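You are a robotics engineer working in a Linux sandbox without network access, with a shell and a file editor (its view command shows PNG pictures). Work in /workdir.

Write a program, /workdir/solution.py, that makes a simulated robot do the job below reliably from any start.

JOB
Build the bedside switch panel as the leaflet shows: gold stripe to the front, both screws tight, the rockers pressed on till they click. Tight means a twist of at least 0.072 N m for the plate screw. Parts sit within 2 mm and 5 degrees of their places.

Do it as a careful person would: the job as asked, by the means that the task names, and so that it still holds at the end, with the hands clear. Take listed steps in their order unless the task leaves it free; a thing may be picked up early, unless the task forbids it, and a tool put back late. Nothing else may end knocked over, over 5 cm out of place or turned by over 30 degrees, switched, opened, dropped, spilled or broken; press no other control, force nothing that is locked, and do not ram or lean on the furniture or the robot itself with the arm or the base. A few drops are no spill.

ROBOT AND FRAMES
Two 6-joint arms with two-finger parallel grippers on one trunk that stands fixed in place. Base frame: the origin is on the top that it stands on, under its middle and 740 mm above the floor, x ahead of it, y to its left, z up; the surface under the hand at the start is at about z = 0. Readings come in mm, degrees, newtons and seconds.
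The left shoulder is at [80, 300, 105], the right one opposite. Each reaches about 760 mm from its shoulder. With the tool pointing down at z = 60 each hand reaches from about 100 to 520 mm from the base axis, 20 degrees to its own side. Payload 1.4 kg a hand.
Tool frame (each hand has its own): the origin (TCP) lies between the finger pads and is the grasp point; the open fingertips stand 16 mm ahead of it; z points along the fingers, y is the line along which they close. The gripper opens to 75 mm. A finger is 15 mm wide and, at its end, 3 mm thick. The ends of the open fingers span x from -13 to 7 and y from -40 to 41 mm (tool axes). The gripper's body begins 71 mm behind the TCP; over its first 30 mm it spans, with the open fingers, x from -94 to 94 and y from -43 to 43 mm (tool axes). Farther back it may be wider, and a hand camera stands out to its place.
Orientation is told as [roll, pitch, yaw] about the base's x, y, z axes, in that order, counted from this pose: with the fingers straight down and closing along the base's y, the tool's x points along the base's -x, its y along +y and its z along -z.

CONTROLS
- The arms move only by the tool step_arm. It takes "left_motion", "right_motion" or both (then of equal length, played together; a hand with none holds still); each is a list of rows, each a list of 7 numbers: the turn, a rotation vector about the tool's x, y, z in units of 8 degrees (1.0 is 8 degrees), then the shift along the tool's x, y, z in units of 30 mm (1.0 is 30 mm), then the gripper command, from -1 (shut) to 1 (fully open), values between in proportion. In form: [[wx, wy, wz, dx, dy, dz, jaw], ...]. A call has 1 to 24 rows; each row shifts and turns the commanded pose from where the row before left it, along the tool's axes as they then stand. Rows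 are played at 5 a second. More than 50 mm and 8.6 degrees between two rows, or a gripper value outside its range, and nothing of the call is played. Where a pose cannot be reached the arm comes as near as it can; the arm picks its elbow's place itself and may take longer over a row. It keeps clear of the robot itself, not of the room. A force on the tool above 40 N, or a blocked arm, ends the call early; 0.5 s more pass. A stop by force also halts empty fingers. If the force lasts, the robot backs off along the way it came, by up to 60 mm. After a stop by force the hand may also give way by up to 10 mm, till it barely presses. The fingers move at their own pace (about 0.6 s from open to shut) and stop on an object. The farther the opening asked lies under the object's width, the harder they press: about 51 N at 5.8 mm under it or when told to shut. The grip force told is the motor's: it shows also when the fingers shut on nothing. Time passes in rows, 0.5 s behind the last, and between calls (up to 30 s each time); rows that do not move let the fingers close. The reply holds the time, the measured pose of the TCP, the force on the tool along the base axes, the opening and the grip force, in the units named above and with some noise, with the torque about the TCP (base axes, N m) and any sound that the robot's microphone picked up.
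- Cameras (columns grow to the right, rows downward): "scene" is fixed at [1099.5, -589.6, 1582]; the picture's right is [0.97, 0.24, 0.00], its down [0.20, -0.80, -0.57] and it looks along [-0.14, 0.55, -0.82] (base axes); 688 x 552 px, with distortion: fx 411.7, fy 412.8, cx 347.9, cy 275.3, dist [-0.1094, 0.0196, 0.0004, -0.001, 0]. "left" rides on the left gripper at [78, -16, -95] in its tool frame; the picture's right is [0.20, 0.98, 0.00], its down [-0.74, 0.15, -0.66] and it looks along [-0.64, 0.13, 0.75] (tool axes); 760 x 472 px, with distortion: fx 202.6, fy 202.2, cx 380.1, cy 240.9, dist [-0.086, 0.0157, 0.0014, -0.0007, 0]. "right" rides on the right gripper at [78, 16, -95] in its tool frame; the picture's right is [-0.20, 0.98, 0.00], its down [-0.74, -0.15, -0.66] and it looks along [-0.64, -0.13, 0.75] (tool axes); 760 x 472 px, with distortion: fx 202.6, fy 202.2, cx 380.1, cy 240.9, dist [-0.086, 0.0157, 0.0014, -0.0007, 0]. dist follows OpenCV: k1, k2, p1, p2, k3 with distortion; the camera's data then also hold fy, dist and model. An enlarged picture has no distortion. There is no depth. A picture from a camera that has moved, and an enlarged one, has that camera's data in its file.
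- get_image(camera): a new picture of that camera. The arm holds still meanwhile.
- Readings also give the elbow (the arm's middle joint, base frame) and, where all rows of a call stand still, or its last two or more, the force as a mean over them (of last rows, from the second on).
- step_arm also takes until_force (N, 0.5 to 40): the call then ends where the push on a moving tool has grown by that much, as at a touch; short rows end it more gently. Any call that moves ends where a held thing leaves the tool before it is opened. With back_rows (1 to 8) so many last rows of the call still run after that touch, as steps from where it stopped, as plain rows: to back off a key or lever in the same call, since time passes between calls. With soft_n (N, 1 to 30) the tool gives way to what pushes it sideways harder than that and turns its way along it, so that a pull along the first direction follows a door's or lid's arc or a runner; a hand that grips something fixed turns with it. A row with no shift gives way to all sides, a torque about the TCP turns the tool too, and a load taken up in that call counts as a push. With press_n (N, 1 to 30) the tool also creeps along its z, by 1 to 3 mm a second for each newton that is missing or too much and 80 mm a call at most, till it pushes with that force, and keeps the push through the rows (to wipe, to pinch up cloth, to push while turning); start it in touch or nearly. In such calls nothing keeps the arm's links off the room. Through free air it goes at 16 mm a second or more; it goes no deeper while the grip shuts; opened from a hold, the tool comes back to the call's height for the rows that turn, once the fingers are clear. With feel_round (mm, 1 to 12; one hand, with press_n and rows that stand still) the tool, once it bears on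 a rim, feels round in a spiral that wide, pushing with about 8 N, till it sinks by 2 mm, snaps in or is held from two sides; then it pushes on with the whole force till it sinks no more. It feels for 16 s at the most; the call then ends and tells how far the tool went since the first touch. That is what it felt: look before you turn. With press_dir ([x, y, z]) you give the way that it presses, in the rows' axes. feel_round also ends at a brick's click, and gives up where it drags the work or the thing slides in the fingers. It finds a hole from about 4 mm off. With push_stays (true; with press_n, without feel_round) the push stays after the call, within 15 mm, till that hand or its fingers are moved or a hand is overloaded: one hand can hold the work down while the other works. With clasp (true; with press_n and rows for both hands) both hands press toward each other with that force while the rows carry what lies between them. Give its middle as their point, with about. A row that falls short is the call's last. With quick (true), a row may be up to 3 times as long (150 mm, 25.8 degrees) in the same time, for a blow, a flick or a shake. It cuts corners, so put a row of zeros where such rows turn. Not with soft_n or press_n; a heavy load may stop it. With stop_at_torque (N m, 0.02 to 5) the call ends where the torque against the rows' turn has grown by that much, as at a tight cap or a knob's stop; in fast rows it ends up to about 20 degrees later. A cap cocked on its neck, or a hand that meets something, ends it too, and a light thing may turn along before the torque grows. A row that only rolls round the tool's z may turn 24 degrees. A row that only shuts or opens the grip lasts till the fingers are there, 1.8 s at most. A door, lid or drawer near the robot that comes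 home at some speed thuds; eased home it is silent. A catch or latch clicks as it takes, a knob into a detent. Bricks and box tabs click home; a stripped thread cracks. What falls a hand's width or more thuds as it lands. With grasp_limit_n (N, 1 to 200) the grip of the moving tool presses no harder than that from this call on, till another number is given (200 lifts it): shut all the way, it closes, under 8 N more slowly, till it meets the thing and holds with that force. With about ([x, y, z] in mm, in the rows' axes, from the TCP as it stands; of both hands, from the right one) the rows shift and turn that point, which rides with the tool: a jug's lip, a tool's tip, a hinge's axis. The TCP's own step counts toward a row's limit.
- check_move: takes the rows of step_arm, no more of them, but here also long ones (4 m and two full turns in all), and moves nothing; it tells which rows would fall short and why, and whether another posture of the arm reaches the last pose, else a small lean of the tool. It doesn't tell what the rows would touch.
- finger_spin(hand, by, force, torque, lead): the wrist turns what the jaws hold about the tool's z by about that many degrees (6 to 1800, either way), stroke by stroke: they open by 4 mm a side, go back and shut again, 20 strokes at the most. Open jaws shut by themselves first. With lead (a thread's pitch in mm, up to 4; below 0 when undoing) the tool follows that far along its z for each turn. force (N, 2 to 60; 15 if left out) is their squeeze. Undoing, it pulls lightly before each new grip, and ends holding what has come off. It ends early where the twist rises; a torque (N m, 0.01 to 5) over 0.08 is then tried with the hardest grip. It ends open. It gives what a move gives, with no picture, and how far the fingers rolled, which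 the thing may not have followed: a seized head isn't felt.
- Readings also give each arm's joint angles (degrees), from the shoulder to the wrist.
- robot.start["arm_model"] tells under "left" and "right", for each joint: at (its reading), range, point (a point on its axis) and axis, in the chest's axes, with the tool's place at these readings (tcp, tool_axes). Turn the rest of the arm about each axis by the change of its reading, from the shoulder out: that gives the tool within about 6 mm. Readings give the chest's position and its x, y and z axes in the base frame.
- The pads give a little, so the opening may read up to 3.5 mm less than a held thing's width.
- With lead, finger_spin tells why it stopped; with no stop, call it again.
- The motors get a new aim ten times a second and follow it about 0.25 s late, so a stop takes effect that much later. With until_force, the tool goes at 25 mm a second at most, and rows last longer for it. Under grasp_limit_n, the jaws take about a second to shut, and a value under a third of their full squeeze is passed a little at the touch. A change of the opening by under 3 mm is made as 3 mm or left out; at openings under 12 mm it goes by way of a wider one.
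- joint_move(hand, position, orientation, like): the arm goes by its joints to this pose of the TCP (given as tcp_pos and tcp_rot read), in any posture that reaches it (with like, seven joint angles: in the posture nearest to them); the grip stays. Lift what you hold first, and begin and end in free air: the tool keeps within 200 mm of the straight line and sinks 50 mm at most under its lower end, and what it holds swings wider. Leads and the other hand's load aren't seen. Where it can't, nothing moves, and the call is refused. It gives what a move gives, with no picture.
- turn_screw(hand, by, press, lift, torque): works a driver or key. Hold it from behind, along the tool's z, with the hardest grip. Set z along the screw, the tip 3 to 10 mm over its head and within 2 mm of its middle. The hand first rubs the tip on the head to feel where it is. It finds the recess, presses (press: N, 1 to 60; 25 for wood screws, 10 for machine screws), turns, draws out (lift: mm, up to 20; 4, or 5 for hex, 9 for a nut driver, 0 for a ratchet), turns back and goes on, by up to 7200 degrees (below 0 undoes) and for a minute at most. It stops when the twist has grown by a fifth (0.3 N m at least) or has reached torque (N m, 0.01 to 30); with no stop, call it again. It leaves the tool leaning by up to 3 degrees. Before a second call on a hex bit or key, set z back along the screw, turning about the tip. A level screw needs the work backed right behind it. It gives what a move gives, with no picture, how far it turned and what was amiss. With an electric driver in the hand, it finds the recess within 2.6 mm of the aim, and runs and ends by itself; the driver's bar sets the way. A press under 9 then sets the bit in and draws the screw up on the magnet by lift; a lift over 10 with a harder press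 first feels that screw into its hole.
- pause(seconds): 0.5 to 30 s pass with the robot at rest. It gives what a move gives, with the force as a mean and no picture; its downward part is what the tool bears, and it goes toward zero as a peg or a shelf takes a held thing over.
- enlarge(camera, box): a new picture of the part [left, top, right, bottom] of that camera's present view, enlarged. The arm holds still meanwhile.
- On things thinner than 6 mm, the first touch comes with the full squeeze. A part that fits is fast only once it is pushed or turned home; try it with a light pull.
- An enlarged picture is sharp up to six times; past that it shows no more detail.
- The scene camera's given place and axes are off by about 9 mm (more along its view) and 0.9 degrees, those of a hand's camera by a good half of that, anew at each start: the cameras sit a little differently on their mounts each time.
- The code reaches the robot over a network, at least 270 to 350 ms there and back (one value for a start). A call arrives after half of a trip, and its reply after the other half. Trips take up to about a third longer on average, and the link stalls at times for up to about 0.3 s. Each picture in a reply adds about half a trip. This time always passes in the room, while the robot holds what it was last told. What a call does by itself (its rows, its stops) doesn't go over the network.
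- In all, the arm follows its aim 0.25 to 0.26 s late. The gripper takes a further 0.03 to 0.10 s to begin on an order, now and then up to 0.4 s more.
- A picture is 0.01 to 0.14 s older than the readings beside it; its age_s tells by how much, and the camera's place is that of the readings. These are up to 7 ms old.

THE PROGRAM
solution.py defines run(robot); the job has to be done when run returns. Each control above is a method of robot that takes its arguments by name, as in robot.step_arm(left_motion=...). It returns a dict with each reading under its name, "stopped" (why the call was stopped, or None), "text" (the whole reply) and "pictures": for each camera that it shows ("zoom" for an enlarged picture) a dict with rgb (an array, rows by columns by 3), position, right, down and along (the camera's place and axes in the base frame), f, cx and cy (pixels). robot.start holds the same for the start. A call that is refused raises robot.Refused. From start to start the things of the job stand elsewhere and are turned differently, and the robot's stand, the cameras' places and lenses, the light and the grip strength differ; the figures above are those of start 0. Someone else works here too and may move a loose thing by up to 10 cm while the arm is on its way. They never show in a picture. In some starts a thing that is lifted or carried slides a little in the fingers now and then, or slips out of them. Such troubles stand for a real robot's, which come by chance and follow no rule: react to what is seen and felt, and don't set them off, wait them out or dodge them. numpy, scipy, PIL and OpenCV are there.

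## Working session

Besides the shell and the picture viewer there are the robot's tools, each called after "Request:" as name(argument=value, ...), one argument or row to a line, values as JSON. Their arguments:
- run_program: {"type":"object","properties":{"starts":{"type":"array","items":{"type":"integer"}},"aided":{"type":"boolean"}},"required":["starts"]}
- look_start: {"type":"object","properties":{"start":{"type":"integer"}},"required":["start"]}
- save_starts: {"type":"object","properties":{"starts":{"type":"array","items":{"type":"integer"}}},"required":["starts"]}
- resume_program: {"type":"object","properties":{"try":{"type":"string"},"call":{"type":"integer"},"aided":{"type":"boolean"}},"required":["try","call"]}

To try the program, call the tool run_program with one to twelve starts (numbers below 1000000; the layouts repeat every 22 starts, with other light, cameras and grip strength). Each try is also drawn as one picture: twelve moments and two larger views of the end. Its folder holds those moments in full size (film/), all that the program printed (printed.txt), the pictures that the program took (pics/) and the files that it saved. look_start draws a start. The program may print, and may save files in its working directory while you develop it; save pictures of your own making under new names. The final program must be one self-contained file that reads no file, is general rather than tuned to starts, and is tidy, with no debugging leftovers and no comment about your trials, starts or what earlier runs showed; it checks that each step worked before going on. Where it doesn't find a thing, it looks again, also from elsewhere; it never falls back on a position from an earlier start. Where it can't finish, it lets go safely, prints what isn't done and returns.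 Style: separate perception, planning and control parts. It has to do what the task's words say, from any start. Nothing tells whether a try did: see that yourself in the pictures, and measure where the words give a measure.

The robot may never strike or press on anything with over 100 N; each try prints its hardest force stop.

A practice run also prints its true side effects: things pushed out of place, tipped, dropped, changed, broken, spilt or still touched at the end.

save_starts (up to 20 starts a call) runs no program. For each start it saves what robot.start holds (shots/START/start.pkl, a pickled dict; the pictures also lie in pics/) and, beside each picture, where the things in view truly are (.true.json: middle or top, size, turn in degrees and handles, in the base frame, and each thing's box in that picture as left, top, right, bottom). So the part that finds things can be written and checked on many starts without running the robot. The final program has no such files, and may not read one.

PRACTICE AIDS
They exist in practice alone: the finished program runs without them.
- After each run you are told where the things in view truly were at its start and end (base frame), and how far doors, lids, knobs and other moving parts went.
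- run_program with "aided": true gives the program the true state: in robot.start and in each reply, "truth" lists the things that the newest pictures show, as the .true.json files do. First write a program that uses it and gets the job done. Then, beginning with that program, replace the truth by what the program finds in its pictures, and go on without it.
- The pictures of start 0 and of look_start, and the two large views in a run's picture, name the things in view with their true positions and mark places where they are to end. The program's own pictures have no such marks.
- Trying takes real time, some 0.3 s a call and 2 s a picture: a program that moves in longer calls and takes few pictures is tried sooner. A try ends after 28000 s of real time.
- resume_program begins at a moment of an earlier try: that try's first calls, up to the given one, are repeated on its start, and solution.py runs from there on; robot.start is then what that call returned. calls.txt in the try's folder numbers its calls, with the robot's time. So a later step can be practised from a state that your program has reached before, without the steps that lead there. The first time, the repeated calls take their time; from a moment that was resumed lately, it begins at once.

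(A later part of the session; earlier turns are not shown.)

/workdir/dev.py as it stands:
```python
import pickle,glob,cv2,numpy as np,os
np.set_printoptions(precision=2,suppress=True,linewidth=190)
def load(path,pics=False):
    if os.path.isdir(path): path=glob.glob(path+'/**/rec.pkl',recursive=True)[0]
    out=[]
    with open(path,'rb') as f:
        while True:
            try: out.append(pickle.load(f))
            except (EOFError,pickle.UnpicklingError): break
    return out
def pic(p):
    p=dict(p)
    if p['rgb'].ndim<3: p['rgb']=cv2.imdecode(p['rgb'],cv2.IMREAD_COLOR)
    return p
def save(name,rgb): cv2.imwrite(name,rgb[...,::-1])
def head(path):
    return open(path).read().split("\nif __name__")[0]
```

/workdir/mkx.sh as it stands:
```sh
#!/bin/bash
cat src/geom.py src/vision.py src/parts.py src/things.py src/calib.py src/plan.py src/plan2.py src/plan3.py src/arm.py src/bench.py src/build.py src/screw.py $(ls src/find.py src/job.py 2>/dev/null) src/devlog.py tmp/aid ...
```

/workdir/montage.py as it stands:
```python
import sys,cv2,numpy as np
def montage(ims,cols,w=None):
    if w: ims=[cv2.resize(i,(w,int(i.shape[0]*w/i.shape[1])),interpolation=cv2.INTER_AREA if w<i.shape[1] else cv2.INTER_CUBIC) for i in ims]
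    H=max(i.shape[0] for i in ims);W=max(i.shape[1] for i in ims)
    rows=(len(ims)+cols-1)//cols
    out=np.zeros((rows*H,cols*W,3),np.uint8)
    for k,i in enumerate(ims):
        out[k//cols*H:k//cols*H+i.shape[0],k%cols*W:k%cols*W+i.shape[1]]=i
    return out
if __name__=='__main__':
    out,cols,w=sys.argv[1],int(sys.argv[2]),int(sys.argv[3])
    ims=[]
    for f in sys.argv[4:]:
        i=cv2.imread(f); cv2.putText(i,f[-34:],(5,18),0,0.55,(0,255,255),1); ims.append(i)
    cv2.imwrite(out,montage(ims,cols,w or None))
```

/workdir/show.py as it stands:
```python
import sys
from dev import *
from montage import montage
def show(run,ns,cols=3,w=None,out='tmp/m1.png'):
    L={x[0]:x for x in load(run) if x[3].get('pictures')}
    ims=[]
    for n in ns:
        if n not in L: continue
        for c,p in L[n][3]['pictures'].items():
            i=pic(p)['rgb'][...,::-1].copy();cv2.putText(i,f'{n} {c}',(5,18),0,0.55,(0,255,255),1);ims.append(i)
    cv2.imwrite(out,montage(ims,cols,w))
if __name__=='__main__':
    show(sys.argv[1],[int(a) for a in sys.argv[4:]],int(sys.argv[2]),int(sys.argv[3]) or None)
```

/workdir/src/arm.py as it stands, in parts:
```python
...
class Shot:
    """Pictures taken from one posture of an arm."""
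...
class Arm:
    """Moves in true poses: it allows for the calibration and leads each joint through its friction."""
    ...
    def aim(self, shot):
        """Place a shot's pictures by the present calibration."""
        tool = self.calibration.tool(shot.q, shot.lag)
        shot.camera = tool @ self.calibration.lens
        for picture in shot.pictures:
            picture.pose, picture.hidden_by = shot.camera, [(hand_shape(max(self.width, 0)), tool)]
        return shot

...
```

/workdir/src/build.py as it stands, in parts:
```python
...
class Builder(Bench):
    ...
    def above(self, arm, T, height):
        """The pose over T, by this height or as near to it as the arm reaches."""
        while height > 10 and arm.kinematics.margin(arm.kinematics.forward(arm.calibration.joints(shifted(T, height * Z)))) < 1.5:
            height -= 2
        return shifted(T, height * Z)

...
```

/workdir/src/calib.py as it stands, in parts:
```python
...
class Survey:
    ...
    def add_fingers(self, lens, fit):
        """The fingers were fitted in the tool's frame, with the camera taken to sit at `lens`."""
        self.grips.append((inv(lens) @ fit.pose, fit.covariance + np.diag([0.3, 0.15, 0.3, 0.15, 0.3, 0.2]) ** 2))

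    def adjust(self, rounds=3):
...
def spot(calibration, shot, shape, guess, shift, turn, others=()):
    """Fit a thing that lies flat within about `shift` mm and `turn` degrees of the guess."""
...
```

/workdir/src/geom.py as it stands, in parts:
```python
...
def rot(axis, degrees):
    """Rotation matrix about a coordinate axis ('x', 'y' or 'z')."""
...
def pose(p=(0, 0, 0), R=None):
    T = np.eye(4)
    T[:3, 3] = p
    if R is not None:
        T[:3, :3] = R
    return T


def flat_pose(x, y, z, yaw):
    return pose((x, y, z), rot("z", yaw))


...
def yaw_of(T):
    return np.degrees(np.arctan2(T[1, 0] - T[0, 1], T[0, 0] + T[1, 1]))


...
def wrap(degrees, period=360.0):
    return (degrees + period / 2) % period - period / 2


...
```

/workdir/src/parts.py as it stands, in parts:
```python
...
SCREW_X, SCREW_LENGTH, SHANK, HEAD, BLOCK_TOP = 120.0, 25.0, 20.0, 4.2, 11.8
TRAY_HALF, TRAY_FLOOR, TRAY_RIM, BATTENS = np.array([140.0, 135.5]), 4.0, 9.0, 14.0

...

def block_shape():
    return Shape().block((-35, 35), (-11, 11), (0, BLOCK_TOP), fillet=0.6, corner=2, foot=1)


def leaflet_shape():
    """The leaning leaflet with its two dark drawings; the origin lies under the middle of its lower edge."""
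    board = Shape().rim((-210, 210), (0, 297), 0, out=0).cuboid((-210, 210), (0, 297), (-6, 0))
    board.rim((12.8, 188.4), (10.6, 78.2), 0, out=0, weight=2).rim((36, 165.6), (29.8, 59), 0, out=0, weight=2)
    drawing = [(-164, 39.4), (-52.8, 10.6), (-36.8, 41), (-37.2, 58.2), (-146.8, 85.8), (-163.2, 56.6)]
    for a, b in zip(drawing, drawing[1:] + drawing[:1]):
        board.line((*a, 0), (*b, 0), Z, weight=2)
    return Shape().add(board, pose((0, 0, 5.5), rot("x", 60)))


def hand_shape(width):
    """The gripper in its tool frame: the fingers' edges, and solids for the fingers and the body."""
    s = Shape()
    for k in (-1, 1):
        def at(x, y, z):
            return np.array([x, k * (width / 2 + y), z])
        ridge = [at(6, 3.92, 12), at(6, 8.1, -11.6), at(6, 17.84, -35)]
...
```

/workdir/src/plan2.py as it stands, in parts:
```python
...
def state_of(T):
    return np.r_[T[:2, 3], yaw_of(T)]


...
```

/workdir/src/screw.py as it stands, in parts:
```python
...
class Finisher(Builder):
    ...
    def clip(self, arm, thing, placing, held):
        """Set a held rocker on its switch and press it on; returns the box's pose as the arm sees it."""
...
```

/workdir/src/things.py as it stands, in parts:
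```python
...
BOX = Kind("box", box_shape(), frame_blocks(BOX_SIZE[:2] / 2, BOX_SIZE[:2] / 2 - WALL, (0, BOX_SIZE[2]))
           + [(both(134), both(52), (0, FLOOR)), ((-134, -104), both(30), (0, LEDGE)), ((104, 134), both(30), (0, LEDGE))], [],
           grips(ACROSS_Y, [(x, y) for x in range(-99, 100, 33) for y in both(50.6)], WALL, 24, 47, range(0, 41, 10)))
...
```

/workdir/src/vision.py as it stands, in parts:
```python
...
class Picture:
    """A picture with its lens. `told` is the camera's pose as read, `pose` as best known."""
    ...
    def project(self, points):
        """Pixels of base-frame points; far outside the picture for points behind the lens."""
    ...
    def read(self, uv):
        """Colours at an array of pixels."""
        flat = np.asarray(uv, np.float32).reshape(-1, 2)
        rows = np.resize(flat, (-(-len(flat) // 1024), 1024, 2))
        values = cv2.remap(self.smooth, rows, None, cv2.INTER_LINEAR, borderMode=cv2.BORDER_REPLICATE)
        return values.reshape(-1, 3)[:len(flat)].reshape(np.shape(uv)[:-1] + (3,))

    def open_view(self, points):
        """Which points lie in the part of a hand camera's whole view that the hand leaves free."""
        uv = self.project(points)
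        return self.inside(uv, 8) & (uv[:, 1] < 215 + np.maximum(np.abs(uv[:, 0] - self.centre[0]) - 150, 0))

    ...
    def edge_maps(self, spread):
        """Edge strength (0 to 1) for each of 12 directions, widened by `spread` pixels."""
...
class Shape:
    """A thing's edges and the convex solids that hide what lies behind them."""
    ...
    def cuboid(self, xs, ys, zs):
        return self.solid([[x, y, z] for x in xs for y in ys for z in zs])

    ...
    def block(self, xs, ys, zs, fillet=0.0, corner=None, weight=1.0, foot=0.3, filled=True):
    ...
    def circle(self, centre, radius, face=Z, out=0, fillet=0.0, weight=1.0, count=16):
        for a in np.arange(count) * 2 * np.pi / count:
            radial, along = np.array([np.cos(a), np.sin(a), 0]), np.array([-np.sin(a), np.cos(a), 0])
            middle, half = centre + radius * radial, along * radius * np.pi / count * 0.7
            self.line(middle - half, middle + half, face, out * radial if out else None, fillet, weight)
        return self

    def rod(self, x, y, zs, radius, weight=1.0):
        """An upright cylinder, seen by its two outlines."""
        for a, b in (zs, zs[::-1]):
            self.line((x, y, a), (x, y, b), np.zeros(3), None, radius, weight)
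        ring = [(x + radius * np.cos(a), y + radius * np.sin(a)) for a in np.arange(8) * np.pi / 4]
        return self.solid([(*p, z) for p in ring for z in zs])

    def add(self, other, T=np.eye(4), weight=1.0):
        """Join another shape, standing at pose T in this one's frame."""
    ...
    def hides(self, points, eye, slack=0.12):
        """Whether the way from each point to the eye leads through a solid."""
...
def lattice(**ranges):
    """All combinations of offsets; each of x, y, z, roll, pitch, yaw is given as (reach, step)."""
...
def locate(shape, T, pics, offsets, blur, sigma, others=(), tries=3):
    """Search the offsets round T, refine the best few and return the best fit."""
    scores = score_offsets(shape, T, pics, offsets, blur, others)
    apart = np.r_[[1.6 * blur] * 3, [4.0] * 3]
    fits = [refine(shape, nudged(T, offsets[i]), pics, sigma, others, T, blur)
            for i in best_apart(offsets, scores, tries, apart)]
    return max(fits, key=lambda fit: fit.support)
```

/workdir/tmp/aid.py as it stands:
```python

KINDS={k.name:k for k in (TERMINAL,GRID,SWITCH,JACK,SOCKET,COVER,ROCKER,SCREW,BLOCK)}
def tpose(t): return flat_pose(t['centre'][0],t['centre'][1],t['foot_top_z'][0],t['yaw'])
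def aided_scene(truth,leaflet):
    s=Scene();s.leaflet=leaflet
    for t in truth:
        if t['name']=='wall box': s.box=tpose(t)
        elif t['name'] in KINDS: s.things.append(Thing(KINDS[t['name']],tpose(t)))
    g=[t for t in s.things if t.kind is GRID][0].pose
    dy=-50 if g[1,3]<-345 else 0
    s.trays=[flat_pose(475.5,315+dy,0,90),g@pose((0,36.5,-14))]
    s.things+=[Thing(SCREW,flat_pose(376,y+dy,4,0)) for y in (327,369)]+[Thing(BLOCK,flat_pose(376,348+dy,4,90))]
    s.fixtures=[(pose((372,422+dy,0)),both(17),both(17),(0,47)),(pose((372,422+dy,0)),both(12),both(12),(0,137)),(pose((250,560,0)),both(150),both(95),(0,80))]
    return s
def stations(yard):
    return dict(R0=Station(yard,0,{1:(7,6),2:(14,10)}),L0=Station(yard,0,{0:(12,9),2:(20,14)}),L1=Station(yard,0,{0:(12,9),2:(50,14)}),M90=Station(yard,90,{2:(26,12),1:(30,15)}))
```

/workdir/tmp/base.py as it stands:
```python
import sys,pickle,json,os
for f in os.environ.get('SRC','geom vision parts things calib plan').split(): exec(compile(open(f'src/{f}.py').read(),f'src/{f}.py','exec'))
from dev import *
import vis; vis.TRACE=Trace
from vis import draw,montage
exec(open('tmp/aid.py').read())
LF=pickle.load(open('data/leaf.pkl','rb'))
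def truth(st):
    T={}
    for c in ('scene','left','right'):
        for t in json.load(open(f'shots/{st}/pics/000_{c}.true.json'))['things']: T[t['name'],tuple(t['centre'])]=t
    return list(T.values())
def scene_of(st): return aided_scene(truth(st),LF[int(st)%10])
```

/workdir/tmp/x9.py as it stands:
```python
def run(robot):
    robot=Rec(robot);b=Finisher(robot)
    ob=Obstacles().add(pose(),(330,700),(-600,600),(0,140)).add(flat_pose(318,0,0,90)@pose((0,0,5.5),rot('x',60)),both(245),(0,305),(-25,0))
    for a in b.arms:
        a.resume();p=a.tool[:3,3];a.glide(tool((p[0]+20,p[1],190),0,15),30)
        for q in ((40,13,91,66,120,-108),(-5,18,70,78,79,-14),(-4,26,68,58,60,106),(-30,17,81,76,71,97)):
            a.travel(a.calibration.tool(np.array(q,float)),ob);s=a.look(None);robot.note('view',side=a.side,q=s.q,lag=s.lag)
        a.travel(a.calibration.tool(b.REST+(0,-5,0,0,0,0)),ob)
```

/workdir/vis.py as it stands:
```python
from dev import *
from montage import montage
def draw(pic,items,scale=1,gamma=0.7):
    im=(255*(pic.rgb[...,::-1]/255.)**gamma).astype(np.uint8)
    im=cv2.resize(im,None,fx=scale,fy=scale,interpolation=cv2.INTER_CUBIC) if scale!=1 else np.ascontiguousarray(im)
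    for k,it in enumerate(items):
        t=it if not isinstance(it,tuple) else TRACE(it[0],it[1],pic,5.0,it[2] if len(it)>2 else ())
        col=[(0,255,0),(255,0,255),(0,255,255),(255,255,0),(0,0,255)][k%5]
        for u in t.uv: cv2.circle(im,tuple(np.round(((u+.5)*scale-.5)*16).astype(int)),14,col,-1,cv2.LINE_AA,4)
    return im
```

Request:
run_program(
  starts=[11,12,15,16,17,18,19,21],
  aided=true,
)

```text
start 11: the program ran to its end; ended at 70 s after 26 calls; force stops 0; side effects: none; picture: runs/030_start11/film.png
truly, at the start (base frame, mm): wall box middle [492.0, 5.0, 24.0], turned 91.0 degrees; grid frame middle [513.0, -298.0, 17.0], turned 87.0 degrees; switch module middle [563.0, 211.0, 19.0], turned 90.0 degrees; switch module middle [563.0, 263.0, 19.0], turned 90.0 degrees; cover plate middle [401.0, -292.0, 18.0], turned 87.0 degrees; switch module middle [563.0, 315.0, 19.0], turned 90.0 degrees; switch module middle [469.0, 483.0, 15.0], turned -20.0 degrees; switch module middle [591.0, 482.0, 15.0], turned 110.0 degrees; terminal block middle [578.0, -301.0, 14.0], turned 87.0 degrees; telephone jack module middle [400.0, 207.0, 17.0], turned 90.0 degrees; socket module middle [400.0, 270.0, 17.0], turned 90.0 degrees; switch rocker middle [487.0, 211.0, 10.0], turned 90.0 degrees; switch rocker middle [487.0, 419.0, 10.0], turned 90.0 degrees; switch rocker middle [487.0, 263.0, 10.0], turned 90.0 degrees; switch rocker middle [487.0, 315.0, 10.0], turned 90.0 degrees; switch rocker middle [487.0, 367.0, 10.0], turned 90.0 degrees
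truly, at the end (base frame, mm): wall box middle [492.0, 5.0, 24.0], turned 91.0 degrees; grid frame middle [513.0, -298.0, 17.0], turned 87.0 degrees; switch module middle [563.0, 211.0, 19.0], turned 90.0 degrees; switch module middle [563.0, 263.0, 19.0], turned 90.0 degrees; cover plate middle [401.0, -292.0, 18.0], turned 87.0 degrees; switch module middle [563.0, 315.0, 19.0], turned 90.0 degrees; switch module middle [469.0, 483.0, 15.0], turned -20.0 degrees; switch module middle [591.0, 482.0, 15.0], turned 110.0 degrees; terminal block middle [578.0, -301.0, 14.0], turned 87.0 degrees; telephone jack module middle [400.0, 207.0, 17.0], turned 90.0 degrees; socket module middle [400.0, 270.0, 17.0], turned 90.0 degrees; switch rocker middle [487.0, 211.0, 10.0], turned 90.0 degrees; switch rocker middle [487.0, 419.0, 10.0], turned 90.0 degrees; switch rocker middle [487.0, 263.0, 10.0], turned 90.0 degrees; switch rocker middle [487.0, 315.0, 10.0], turned 90.0 degrees; switch rocker middle [487.0, 367.0, 10.0], turned 90.0 degrees

start 12: the program ran to its end; ended at 69 s after 26 calls; force stops 0; side effects: none; picture: runs/030_start12/film.png
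truly, at the start (base frame, mm): wall box middle [511.0, 18.0, 24.0], turned 96.0 degrees; grid frame middle [519.0, -303.0, 17.0], turned 81.0 degrees; switch module middle [563.0, 211.0, 19.0], turned 90.0 degrees; switch module middle [563.0, 263.0, 19.0], turned 90.0 degrees; cover plate middle [408.0, -286.0, 18.0], turned 81.0 degrees; switch module middle [508.0, 477.0, 15.0], turned 51.0 degrees; switch module middle [563.0, 367.0, 19.0], turned 90.0 degrees; switch module middle [604.0, 488.0, 15.0], turned -14.0 degrees; terminal block middle [583.0, -313.0, 14.0], turned 81.0 degrees; telephone jack module middle [400.0, 207.0, 17.0], turned 90.0 degrees; socket module middle [400.0, 270.0, 17.0], turned 90.0 degrees; switch rocker middle [487.0, 211.0, 10.0], turned 90.0 degrees; switch rocker middle [487.0, 419.0, 10.0], turned 90.0 degrees; switch rocker middle [487.0, 263.0, 10.0], turned 90.0 degrees; switch rocker middle [487.0, 315.0, 10.0], turned 90.0 degrees; switch rocker middle [498.0, 363.0, 10.0], turned 114.0 degrees
truly, at the end (base frame, mm): wall box middle [511.0, 18.0, 24.0], turned 96.0 degrees; grid frame middle [519.0, -303.0, 17.0], turned 81.0 degrees; switch module middle [563.0, 211.0, 19.0], turned 90.0 degrees; switch module middle [563.0, 263.0, 19.0], turned 90.0 degrees; cover plate middle [408.0, -286.0, 18.0], turned 81.0 degrees; switch module middle [508.0, 477.0, 15.0], turned 51.0 degrees; switch module middle [563.0, 367.0, 19.0], turned 90.0 degrees; switch module middle [604.0, 488.0, 15.0], turned -14.0 degrees; terminal block middle [583.0, -313.0, 14.0], turned 81.0 degrees; telephone jack module middle [400.0, 207.0, 17.0], turned 90.0 degrees; socket module middle [400.0, 270.0, 17.0], turned 90.0 degrees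; switch rocker middle [487.0, 211.0, 10.0], turned 90.0 degrees; switch rocker middle [487.0, 419.0, 10.0], turned 90.0 degrees; switch rocker middle [487.0, 263.0, 10.0], turned 90.0 degrees; switch rocker middle [487.0, 315.0, 10.0], turned 90.0 degrees; switch rocker middle [498.0, 363.0, 10.0], turned 114.0 degrees

start 15: the program ran to its end; ended at 69 s after 26 calls; force stops 0; side effects: none; picture: runs/030_start15/film.png
truly, at the start (base frame, mm): wall box middle [505.0, -3.0, 24.0], turned 22.0 degrees; grid frame middle [515.0, -306.0, 17.0], turned 83.0 degrees; switch module middle [563.0, 211.0, 19.0], turned 90.0 degrees; switch module middle [563.0, 263.0, 19.0], turned 90.0 degrees; cover plate middle [404.0, -292.0, 18.0], turned 83.0 degrees; switch module middle [583.0, 343.0, 19.0], turned -115.0 degrees; switch module middle [543.0, 484.0, 15.0], turned -176.0 degrees; switch module middle [609.0, 483.0, 15.0], turned 63.0 degrees; terminal block middle [580.0, -314.0, 14.0], turned 83.0 degrees; telephone jack module middle [400.0, 207.0, 17.0], turned 90.0 degrees; socket module middle [400.0, 270.0, 17.0], turned 90.0 degrees; switch rocker middle [487.0, 211.0, 10.0], turned 90.0 degrees; switch rocker middle [487.0, 419.0, 10.0], turned 90.0 degrees; switch rocker middle [487.0, 263.0, 10.0], turned 90.0 degrees; switch rocker middle [487.0, 315.0, 10.0], turned 90.0 degrees; switch rocker middle [487.0, 367.0, 10.0], turned 90.0 degrees
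truly, at the end (base frame, mm): wall box middle [505.0, -3.0, 24.0], turned 22.0 degrees; grid frame middle [515.0, -306.0, 17.0], turned 83.0 degrees; switch module middle [563.0, 211.0, 19.0], turned 90.0 degrees; switch module middle [563.0, 263.0, 19.0], turned 90.0 degrees; cover plate middle [404.0, -292.0, 18.0], turned 83.0 degrees; switch module middle [583.0, 343.0, 19.0], turned -115.0 degrees; switch module middle [543.0, 484.0, 15.0], turned -176.0 degrees; switch module middle [609.0, 483.0, 15.0], turned 63.0 degrees; terminal block middle [580.0, -314.0, 14.0], turned 83.0 degrees; telephone jack module middle [400.0, 207.0, 17.0], turned 90.0 degrees; socket module middle [400.0, 270.0, 17.0], turned 90.0 degrees; switch rocker middle [487.0, 211.0, 10.0], turned 90.0 degrees; switch rocker middle [487.0, 419.0, 10.0], turned 90.0 degrees; switch rocker middle [487.0, 263.0, 10.0], turned 90.0 degrees; switch rocker middle [487.0, 315.0, 10.0], turned 90.0 degrees; switch rocker middle [487.0, 367.0, 10.0], turned 90.0 degrees

start 16: the program ran to its end; ended at 70 s after 26 calls; force stops 0; side effects: none; picture: runs/030_start16/film.png
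truly, at the start (base frame, mm): wall box middle [487.0, -14.0, 24.0], turned 32.0 degrees; grid frame middle [512.0, -328.0, 17.0], turned 96.0 degrees; switch module middle [563.0, 211.0, 19.0], turned 90.0 degrees; switch module middle [563.0, 263.0, 19.0], turned 90.0 degrees; cover plate middle [401.0, -340.0, 18.0], turned 96.0 degrees; switch module middle [563.0, 315.0, 19.0], turned 90.0 degrees; switch module middle [584.0, 409.0, 19.0], turned 169.0 degrees; switch module middle [462.0, 487.0, 15.0], turned 71.0 degrees; terminal block middle [577.0, -321.0, 14.0], turned 96.0 degrees; telephone jack module middle [400.0, 207.0, 17.0], turned 90.0 degrees; socket module middle [400.0, 270.0, 17.0], turned 90.0 degrees; switch rocker middle [487.0, 211.0, 10.0], turned 90.0 degrees; switch rocker middle [494.0, 433.0, 10.0], turned -92.0 degrees; switch rocker middle [487.0, 263.0, 10.0], turned 90.0 degrees; switch rocker middle [487.0, 315.0, 10.0], turned 90.0 degrees; switch rocker middle [487.0, 367.0, 10.0], turned 90.0 degrees
truly, at the end (base frame, mm): wall box middle [487.0, -14.0, 24.0], turned 32.0 degrees; grid frame middle [512.0, -328.0, 17.0], turned 96.0 degrees; switch module middle [563.0, 211.0, 19.0], turned 90.0 degrees; switch module middle [563.0, 263.0, 19.0], turned 90.0 degrees; cover plate middle [401.0, -340.0, 18.0], turned 96.0 degrees; switch module middle [563.0, 315.0, 19.0], turned 90.0 degrees; switch module middle [584.0, 409.0, 19.0], turned 169.0 degrees; switch module middle [462.0, 487.0, 15.0], turned 71.0 degrees; terminal block middle [577.0, -321.0, 14.0], turned 96.0 degrees; telephone jack module middle [400.0, 207.0, 17.0], turned 90.0 degrees; socket module middle [400.0, 270.0, 17.0], turned 90.0 degrees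; switch rocker middle [487.0, 211.0, 10.0], turned 90.0 degrees; switch rocker middle [494.0, 433.0, 10.0], turned -92.0 degrees; switch rocker middle [487.0, 263.0, 10.0], turned 90.0 degrees; switch rocker middle [487.0, 315.0, 10.0], turned 90.0 degrees; switch rocker middle [487.0, 367.0, 10.0], turned 90.0 degrees

start 17: the program ran to its end; ended at 69 s after 26 calls; force stops 0; side effects: none; picture: runs/030_start17/film.png
truly, at the start (base frame, mm): wall box middle [510.0, -17.0, 24.0], turned 18.0 degrees; grid frame middle [521.0, -339.0, 17.0], turned 87.0 degrees; switch module middle [563.0, 161.0, 19.0], turned 90.0 degrees; switch module middle [563.0, 213.0, 19.0], turned 90.0 degrees; cover plate middle [409.0, -333.0, 18.0], turned 87.0 degrees; switch module middle [563.0, 265.0, 19.0], turned 90.0 degrees; switch module middle [563.0, 317.0, 19.0], turned 90.0 degrees; switch module middle [523.0, 435.0, 15.0], turned 93.0 degrees; terminal block middle [586.0, -342.0, 14.0], turned 87.0 degrees; telephone jack module middle [400.0, 157.0, 17.0], turned 90.0 degrees; socket module middle [400.0, 220.0, 17.0], turned 90.0 degrees; switch rocker middle [487.0, 161.0, 10.0], turned 90.0 degrees; switch rocker middle [487.0, 369.0, 10.0], turned 90.0 degrees; switch rocker middle [487.0, 213.0, 10.0], turned 90.0 degrees; switch rocker middle [487.0, 265.0, 10.0], turned 90.0 degrees; switch rocker middle [487.0, 317.0, 10.0], turned 90.0 degrees
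truly, at the end (base frame, mm): wall box middle [510.0, -17.0, 24.0], turned 18.0 degrees; grid frame middle [521.0, -339.0, 17.0], turned 87.0 degrees; switch module middle [563.0, 161.0, 19.0], turned 90.0 degrees; switch module middle [563.0, 213.0, 19.0], turned 90.0 degrees; cover plate middle [409.0, -333.0, 18.0], turned 87.0 degrees; switch module middle [563.0, 265.0, 19.0], turned 90.0 degrees; switch module middle [563.0, 317.0, 19.0], turned 90.0 degrees; switch module middle [523.0, 435.0, 15.0], turned 93.0 degrees; terminal block middle [586.0, -342.0, 14.0], turned 87.0 degrees; telephone jack module middle [400.0, 157.0, 17.0], turned 90.0 degrees; socket module middle [400.0, 220.0, 17.0], turned 90.0 degrees; switch rocker middle [487.0, 161.0, 10.0], turned 90.0 degrees; switch rocker middle [487.0, 369.0, 10.0], turned 90.0 degrees; switch rocker middle [487.0, 213.0, 10.0], turned 90.0 degrees; switch rocker middle [487.0, 265.0, 10.0], turned 90.0 degrees; switch rocker middle [487.0, 317.0, 10.0], turned 90.0 degrees

start 18: the program ran to its end; ended at 69 s after 26 calls; force stops 0; side effects: none; picture: runs/030_start18/film.png
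truly, at the start (base frame, mm): wall box middle [487.0, 13.0, 24.0], turned 47.0 degrees; grid frame middle [511.0, -316.0, 17.0], turned 84.0 degrees; switch module middle [608.0, 485.0, 15.0], turned -72.0 degrees; switch module middle [552.0, 213.0, 19.0], turned -5.0 degrees; cover plate middle [399.0, -306.0, 18.0], turned 84.0 degrees; switch module middle [555.0, 282.0, 19.0], turned -71.0 degrees; switch module middle [563.0, 367.0, 19.0], turned 90.0 degrees; switch module middle [509.0, 489.0, 15.0], turned -74.0 degrees; terminal block middle [576.0, -323.0, 14.0], turned 84.0 degrees; telephone jack module middle [400.0, 207.0, 17.0], turned 90.0 degrees; socket module middle [400.0, 270.0, 17.0], turned 90.0 degrees; switch rocker middle [487.0, 211.0, 10.0], turned 90.0 degrees; switch rocker middle [487.0, 419.0, 10.0], turned 90.0 degrees; switch rocker middle [487.0, 263.0, 10.0], turned 90.0 degrees; switch rocker middle [477.0, 313.0, 10.0], turned 73.0 degrees; switch rocker middle [487.0, 367.0, 10.0], turned 90.0 degrees
truly, at the end (base frame, mm): wall box middle [487.0, 13.0, 24.0], turned 47.0 degrees; grid frame middle [511.0, -316.0, 17.0], turned 84.0 degrees; switch module middle [608.0, 485.0, 15.0], turned -72.0 degrees; switch module middle [552.0, 213.0, 19.0], turned -5.0 degrees; cover plate middle [399.0, -306.0, 18.0], turned 84.0 degrees; switch module middle [555.0, 282.0, 19.0], turned -71.0 degrees; switch module middle [563.0, 367.0, 19.0], turned 90.0 degrees; switch module middle [509.0, 489.0, 15.0], turned -74.0 degrees; terminal block middle [576.0, -323.0, 14.0], turned 84.0 degrees; telephone jack module middle [400.0, 207.0, 17.0], turned 90.0 degrees; socket module middle [400.0, 270.0, 17.0], turned 90.0 degrees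; switch rocker middle [487.0, 211.0, 10.0], turned 90.0 degrees; switch rocker middle [487.0, 419.0, 10.0], turned 90.0 degrees; switch rocker middle [487.0, 263.0, 10.0], turned 90.0 degrees; switch rocker middle [477.0, 313.0, 10.0], turned 73.0 degrees; switch rocker middle [487.0, 367.0, 10.0], turned 90.0 degrees

start 19: the program ran to its end; ended at 68 s after 26 calls; force stops 0; side effects: none; picture: runs/030_start19/film.png
truly, at the start (base frame, mm): wall box middle [499.0, -36.0, 24.0], turned 155.0 degrees; grid frame middle [509.0, -301.0, 17.0], turned 92.0 degrees; switch module middle [563.0, 211.0, 19.0], turned 90.0 degrees; switch module middle [554.0, 415.0, 19.0], turned -104.0 degrees; cover plate middle [397.0, -305.0, 18.0], turned 92.0 degrees; switch module middle [563.0, 315.0, 19.0], turned 90.0 degrees; switch module middle [563.0, 367.0, 19.0], turned 90.0 degrees; switch module middle [556.0, 490.0, 15.0], turned -128.0 degrees; terminal block middle [574.0, -299.0, 14.0], turned 92.0 degrees; telephone jack module middle [400.0, 207.0, 17.0], turned 90.0 degrees; socket module middle [400.0, 270.0, 17.0], turned 90.0 degrees; switch rocker middle [487.0, 211.0, 10.0], turned 90.0 degrees; switch rocker middle [487.0, 419.0, 10.0], turned 90.0 degrees; switch rocker middle [474.0, 262.0, 10.0], turned 35.0 degrees; switch rocker middle [487.0, 315.0, 10.0], turned 90.0 degrees; switch rocker middle [487.0, 367.0, 10.0], turned 90.0 degrees
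truly, at the end (base frame, mm): wall box middle [499.0, -36.0, 24.0], turned 155.0 degrees; grid frame middle [509.0, -301.0, 17.0], turned 92.0 degrees; switch module middle [563.0, 211.0, 19.0], turned 90.0 degrees; switch module middle [554.0, 415.0, 19.0], turned -104.0 degrees; cover plate middle [397.0, -305.0, 18.0], turned 92.0 degrees; switch module middle [563.0, 315.0, 19.0], turned 90.0 degrees; switch module middle [563.0, 367.0, 19.0], turned 90.0 degrees; switch module middle [556.0, 490.0, 15.0], turned -128.0 degrees; terminal block middle [574.0, -299.0, 14.0], turned 92.0 degrees; telephone jack module middle [400.0, 207.0, 17.0], turned 90.0 degrees; socket module middle [400.0, 270.0, 17.0], turned 90.0 degrees; switch rocker middle [487.0, 211.0, 10.0], turned 90.0 degrees; switch rocker middle [487.0, 419.0, 10.0], turned 90.0 degrees; switch rocker middle [474.0, 262.0, 10.0], turned 35.0 degrees; switch rocker middle [487.0, 315.0, 10.0], turned 90.0 degrees; switch rocker middle [487.0, 367.0, 10.0], turned 90.0 degrees

start 21: the program ran to its end; ended at 71 s after 26 calls; force stops 0; side effects: none; picture: runs/030_start21/film.png
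truly, at the start (base frame, mm): wall box middle [453.0, 3.0, 24.0], turned -65.0 degrees; grid frame middle [507.0, -342.0, 17.0], turned 94.0 degrees; switch module middle [573.0, 218.0, 19.0], turned 85.0 degrees; switch module middle [563.0, 263.0, 19.0], turned 90.0 degrees; cover plate middle [396.0, -350.0, 18.0], turned 94.0 degrees; switch module middle [563.0, 315.0, 19.0], turned 90.0 degrees; switch module middle [570.0, 487.0, 15.0], turned -142.0 degrees; terminal block middle [572.0, -337.0, 14.0], turned 94.0 degrees; telephone jack module middle [400.0, 207.0, 17.0], turned 90.0 degrees; socket module middle [400.0, 270.0, 17.0], turned 90.0 degrees; switch rocker middle [487.0, 211.0, 10.0], turned 90.0 degrees; switch rocker middle [487.0, 419.0, 10.0], turned 90.0 degrees; switch rocker middle [487.0, 263.0, 10.0], turned 90.0 degrees; switch rocker middle [487.0, 315.0, 10.0], turned 90.0 degrees; switch rocker middle [487.0, 367.0, 10.0], turned 90.0 degrees; plate screw middle [375.0, 372.0, 17.0], turned 90.0 degrees
truly, at the end (base frame, mm): wall box middle [453.0, 3.0, 24.0], turned -65.0 degrees; grid frame middle [507.0, -342.0, 17.0], turned 94.0 degrees; switch module middle [573.0, 218.0, 19.0], turned 85.0 degrees; switch module middle [563.0, 263.0, 19.0], turned 90.0 degrees; cover plate middle [396.0, -350.0, 18.0], turned 94.0 degrees; switch module middle [563.0, 315.0, 19.0], turned 90.0 degrees; switch module middle [553.0, 412.0, 19.0], turned -113.0 degrees; switch module middle [570.0, 487.0, 15.0], turned -142.0 degrees; terminal block middle [572.0, -337.0, 14.0], turned 94.0 degrees; telephone jack module middle [400.0, 207.0, 17.0], turned 90.0 degrees; socket module middle [400.0, 270.0, 17.0], turned 90.0 degrees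; switch rocker middle [487.0, 211.0, 10.0], turned 90.0 degrees; switch rocker middle [487.0, 419.0, 10.0], turned 90.0 degrees; switch rocker middle [487.0, 263.0, 10.0], turned 90.0 degrees; switch rocker middle [487.0, 315.0, 10.0], turned 90.0 degrees; switch rocker middle [487.0, 367.0, 10.0], turned 90.0 degrees
```

```bash
cd /workdir; ./py - <<'E'
from show import *
L=load('runs/030_start18');ns=[n for n,name,kw,r,w in L if r.get('pictures')][1:]
show('runs/030_start18',ns,2,700)
import cv2
im=cv2.imread('tmp/m1.png');h=im.shape[0]//4
cv2.imwrite('tmp/m1.png',np.vstack([im[i*h:i*h+int(h*.72)] for i in range(4)]))
E
```

```text
(no output)
```

View /workdir/tmp/m1.png

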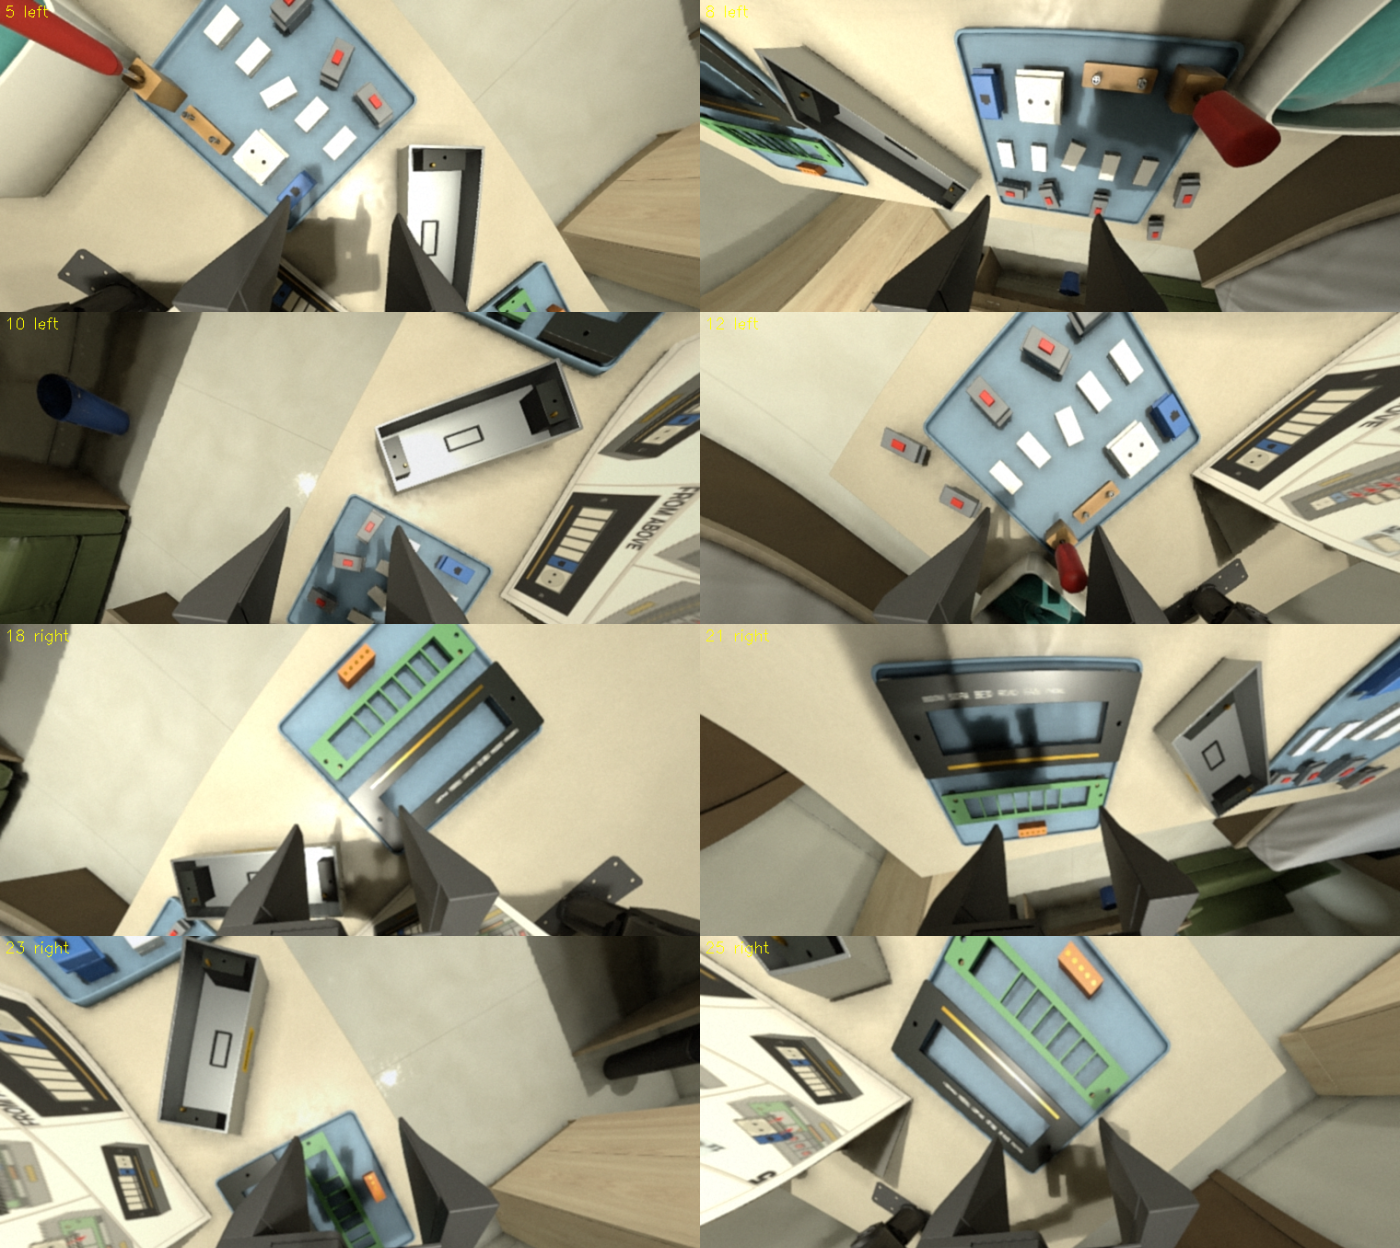

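```bash
cd /workdir; python3 - <<'E'
import re
p='src/parts.py';s=open(p).read()
s=s.replace('''def block_shape():
    return Shape().block((-35, 35), (-11, 11), (0, BLOCK_TOP), fillet=0.6, corner=2, foot=1)
''','''def block_shape():
    s = Shape().block((-36, 36), (-11, 11), (0, BLOCK_TOP), fillet=0.6, corner=2, foot=0.4)
    for x, y, _ in BLOCK_HOLES:
        s.circle((x, y, BLOCK_TOP), 2.9, out=-1)
    return s


def driver_shape():
    """The driver upright in its holder."""
    return Shape().block((-16.5, 16.5), (-16.5, 16.5), (0, 43), fillet=0.6, corner=2).rod(0, 0, (66, 128), 12.5)


def tray_shape():
    x, y = TRAY_HALF
    s = Shape().block((-x, x), (-y, y), (0, TRAY_RIM), fillet=1.5, corner=9, foot=1, filled=False)
    s.rim((4 - x, x - 4), (4 - y, y - 4), TRAY_RIM, out=-1, weight=0.3, gap=8)
    for k in (-1, 1):
        s.cuboid((-x, x), (k * y, k * (y - 4)), (0, TRAY_RIM)).cuboid((k * x, k * (x - 4)), (-y, y), (0, TRAY_RIM))
    return s
''')
s=s.replace("TRAY_HALF, TRAY_FLOOR","BLOCK_HOLES = ((-21.9, 0.0, 1.7), (21.9, 0.0, 1.7))\nTRAY_HALF, TRAY_FLOOR",1)
open(p,'w').write(s)
E
cat > src/find.py <<'E'


# ======================================================================================
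# Perception: finding the things on the table
# ======================================================================================


def upper_edges(shape, spacing):
    """Points, directions (radians) and weights along the level edges of a shape that show from above."""
    e = shape.edges[(shape.edges[:, 8] > 0.9) & (shape.edges[:, 2] == shape.edges[:, 5])]
    way = e[:, 3:6] - e[:, 0:3]
    length = np.linalg.norm(way, axis=1)
    count = np.ceil(length / spacing).astype(int)
    index = np.repeat(np.arange(len(e)), count)
    fraction = np.concatenate([(np.arange(n) + 0.5) / n for n in count])
    points = e[index, 0:3] + fraction[:, None] * way[index]
    shown = ~shape.hides(points + 0.3 * Z, 1e4 * Z)
    return points[shown], np.arctan2(way[:, 1], way[:, 0])[index][shown], (e[:, 13] * length / count)[index][shown]


def edge_plan(pics, points, blur):
    """Edge strength along each of 12 level directions at an array of points, as a mean over the pictures."""
    total, amount = np.full((12, *points.shape[:2]), 0.005, np.float32), 0.05
    for pic in pics:
        uv = pic.project(points)
        dx, dy = pic.project(points + X) - uv, pic.project(points + Y) - uv
        scale = np.sqrt(np.abs(dx[..., 0] * dy[..., 1] - dx[..., 1] * dy[..., 0]))
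        weight = pic.open_view(points) * np.minimum(scale, 1) ** 2
        shrink, maps = pic.edge_maps(max(2, round(0.75 * blur)))
        u, v = (np.clip((uv[..., i] + 0.5) / shrink + 1, 0, maps.shape[2 - i] - 1).astype(int) for i in (0, 1))
        for k, a in enumerate(np.arange(12) * np.pi / 12):
            along = np.cos(a) * dx + np.sin(a) * dy
            total[k] += weight * maps[np.round(np.arctan2(along[..., 0], -along[..., 1]) * 12 / np.pi).astype(int) % 12, v, u]
        amount = amount + weight
    return (total / amount).astype(np.float32)


def scan(shape, pics, area, level, blur, count):
    """The flat poses within an area (x and y ranges) at which a shape's upper edges best meet the pictures' edges."""
    points, directions, weights = upper_edges(shape, 3 * blur)
    radius = np.linalg.norm(points[:, :2], axis=1).max()
    rim = int(radius / blur) + 2
    xs, ys = (np.arange(min(span) - rim * blur, max(span) + rim * blur, blur) for span in area)
    cells = np.stack(np.meshgrid(xs, ys, 0.0, indexing="ij"), -1)[:, :, 0]
    heights = np.round(points[:, 2] / blur) * blur
    plans = {h: edge_plan(pics, cells + (level + h) * Z, blur) for h in set(heights)}
    size, yaws = np.array(cells.shape[:2]) - 2 * rim, np.arange(-90, 90, np.degrees(1.1 * blur / radius))
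    scores = np.zeros((len(yaws), *size), np.float32)
    for score, yaw in zip(scores, yaws):
        places = np.round((points @ rot("z", yaw).T)[:, :2] / blur).astype(int) + rim
        turns = np.round((directions + np.radians(yaw)) * 12 / np.pi).astype(int) % 12
        for (i, j), turn, h, weight in zip(places, turns, heights, weights):
            score += weight * plans[h][turn, i:i + size[0], j:j + size[1]]
    best = scores.max(0)
    peaks = np.argwhere(best == ndimage.maximum_filter(best, 5))
    peaks = peaks[np.argsort(-best[tuple(peaks.T)])[:count]]
    return [flat_pose(xs[i + rim], ys[j + rim], level, yaws[scores[:, i, j].argmax()]) for i, j in peaks]
E
python3 - <<'E'
p='/workdir/src/vision.py';s=open(p).read()
s=s.replace("(uv[:, 1] < 215 + np.maximum(np.abs(uv[:, 0] - self.centre[0]) - 150, 0))","(uv[..., 1] < 215 + np.maximum(np.abs(uv[..., 0] - self.centre[0]) - 150, 0))")
open(p,'w').write(s)
E
cat > tmp/f0.py <<'E'
import os,time
os.environ['SRC']='geom vision parts things calib plan plan2 plan3 arm bench build screw find'
exec(open('tmp/base.py').read())
STS=(11,12,15,16,17,18,19,21)
class Fake:
    def __init__(s,L):
        s.start=dict(L[0][3]);s.start['pictures']={c:pic(p) for c,p in s.start['pictures'].items()}
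    def note(s,*a,**k): pass
def load30(st):
    L=load(f'runs/030_start{st}');R=Fake(L);P={x[0]:x for x in L if x[3].get('pictures')};S={'left':[],'right':[]};T={}
    for n,name,kw,r,w in L:
        if name=='note:view': S[kw['side']].append(Shot(kw['q'],kw['lag'],[Picture(pic(P[n][3]['pictures'][kw['side']]))]))
        for t in r.get('truth',[]): T[t['name'],tuple(t['centre'])]=t
    return R,S,list(T.values())
def fingers(a,S):
    c=a.calibration
    for o in S: o.pictures[0].pose=c.lens;o.pictures[0].hidden_by=[]
    f=locate(hand_shape(75),np.eye(4),[o.pictures[0] for o in S],lattice(x=(9,3),y=(9,1.5),z=(9,3)),1.5,[5,5,5,.7,.7,.7])
    a.survey.add_fingers(c.lens,f);a.survey.adjust();return f
E
cat > tmp/f1.py <<'E'
exec(open('tmp/f0.py').read())
out=[];TS=tray_shape()
for st in STS:
    R,S,T=load30(st);TB=tpose([t for t in T if t['name']=='wall box'][0])
    for side in S:
        t0=time.time();a=Arm(R,side);f=fingers(a,S[side]);o=a.aim(S[side][2]);sg=a.kinematics.sign
        C=scan(BOX.shape,o.pictures,((380,620),(-140,140)),0,5,3)
        F=[locate(BOX.shape,G,o.pictures,lattice(x=(9,3),y=(9,3),z=(16,4),yaw=(3,1.5),roll=(3,3),pitch=(3,3)),2.5,[20]*3+[5]*3) for G in C]
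        b=max(F,key=lambda f:f.support);a.survey.add('box',0,o,b);a.survey.adjust()
        d=state_of(a.survey.places['box'])-state_of(TB);d[2]=wrap(d[2],180)
        P=[a.aim(o).pictures[0] for o in S[side]]
        C=scan(TS,P,((400,560),(sg*220,sg*420)),0,5,1);line=''
        G=C[0];G=G@pose(R=rot('z',90*round(wrap(90-yaw_of(G))/90)))
        for i in (3,0,1):
            o=a.aim(S[side][i]);g=spot(a.calibration,o,TS,a.survey.places.get('tray',G),6,2);line+=f' {g.support:.2f}/{g.amount:.0f}'
            a.survey.add('tray',0,o,g);a.survey.adjust()
        print(st,side[0],'fing',round(f.support,2),'box',[round(f.support,2) for f in F],d.round(),'tray',state_of(G).round(),line,state_of(a.survey.places['tray']).round(),round(time.time()-t0))
E
./py tmp/f1.py
```

```text
11 l fing 0.87 box [np.float64(0.71), np.float64(0.36), np.float64(0.34)] [-7. -1. -1.] tray [470. 310.  89.]  0.68/120 0.73/105 0.66/154 [473. 314.  90.] 1
11 r fing 0.84 box [np.float64(0.7), np.float64(0.38), np.float64(0.37)] [-11.   1.   2.] tray [ 470. -290.   90.]  0.62/109 0.62/108 0.62/148 [ 474. -294.   88.] 1
12 l fing 0.87 box [np.float64(0.66), np.float64(0.39), np.float64(0.38)] [ 7. -2.  1.] tray [475. 320.  92.]  0.57/118 0.64/80 0.62/138 [477. 316.  90.] 1
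12 r fing 0.89 box [np.float64(0.72), np.float64(0.4), np.float64(0.38)] [-2.  1.  0.] tray [ 480. -295.   82.]  0.64/108 0.64/112 0.63/113 [ 483. -298.   82.] 1
15 l fing 0.89 box [np.float64(0.69), np.float64(0.24), np.float64(0.31)] [11. -1.  1.] tray [475. 325.  92.]  0.59/123 0.71/82 0.65/117 [475. 317.  90.] 1
15 r fing 0.86 box [np.float64(0.73), np.float64(0.25), np.float64(0.33)] [ 8.  1. -2.] tray [ 475. -305.   82.]  0.64/106 0.61/110 0.68/112 [ 478. -304.   82.] 1
16 l fing 0.9 box [np.float64(0.71), np.float64(0.34), np.float64(0.31)] [-2. -1. -1.] tray [475. 315.  90.]  0.65/114 0.71/80 0.65/142 [475. 317.  90.] 1
16 r fing 0.83 box [np.float64(0.69), np.float64(0.21), np.float64(0.31)] [-2.  1.  0.] tray [ 475. -330.   97.]  0.64/121 0.61/107 0.61/146 [ 473. -332.   96.] 1
17 l fing 0.88 box [np.float64(0.7), np.float64(0.41), np.float64(0.3)] [7. 0. 1.] tray [480. 270.  92.]  0.60/105 0.73/120 0.62/111 [474. 267.  90.] 1
17 r fing 0.86 box [np.float64(0.7), np.float64(0.27), np.float64(0.28)] [ 7.  1. -2.] tray [ 480. -340.   85.]  0.58/122 0.63/104 0.63/152 [ 484. -340.   86.] 1
18 l fing 0.89 box [np.float64(0.66), np.float64(0.25), np.float64(0.27)] [ 5. -1.  0.] tray [475. 315.  90.]  0.68/120 0.69/83 0.65/127 [476. 315.  89.] 1
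18 r fing 0.84 box [np.float64(0.67), np.float64(0.29), np.float64(0.36)] [-11.  -1.   2.] tray [ 470. -310.   87.]  0.59/114 0.59/108 0.60/106 [ 470. -314.   85.] 1
19 l fing 0.86 box [np.float64(0.62), np.float64(0.62), np.float64(0.29)] [ 7. -3.  1.] tray [475. 320.  90.]  0.62/113 0.62/78 0.64/116 [477. 316.  90.] 1
19 r fing 0.83 box [np.float64(0.74), np.float64(0.29), np.float64(0.28)] [12. -1. -3.] tray [ 470. -310.   89.]  0.63/117 0.59/90 0.62/119 [ 470. -308.   90.] 1
21 l fing 0.89 box [np.float64(0.73), np.float64(0.42), np.float64(0.37)] [1. 1. 0.] tray [475. 315.  90.]  0.70/113 0.66/86 0.65/115 [476. 317.  90.] 1
21 r fing 0.86 box [np.float64(0.69), np.float64(0.29), np.float64(0.3)] [ 5.  3. -1.] tray [ 470. -350.   93.]  0.61/126 0.63/106 0.60/115 [ 469. -344.   94.] 1
```

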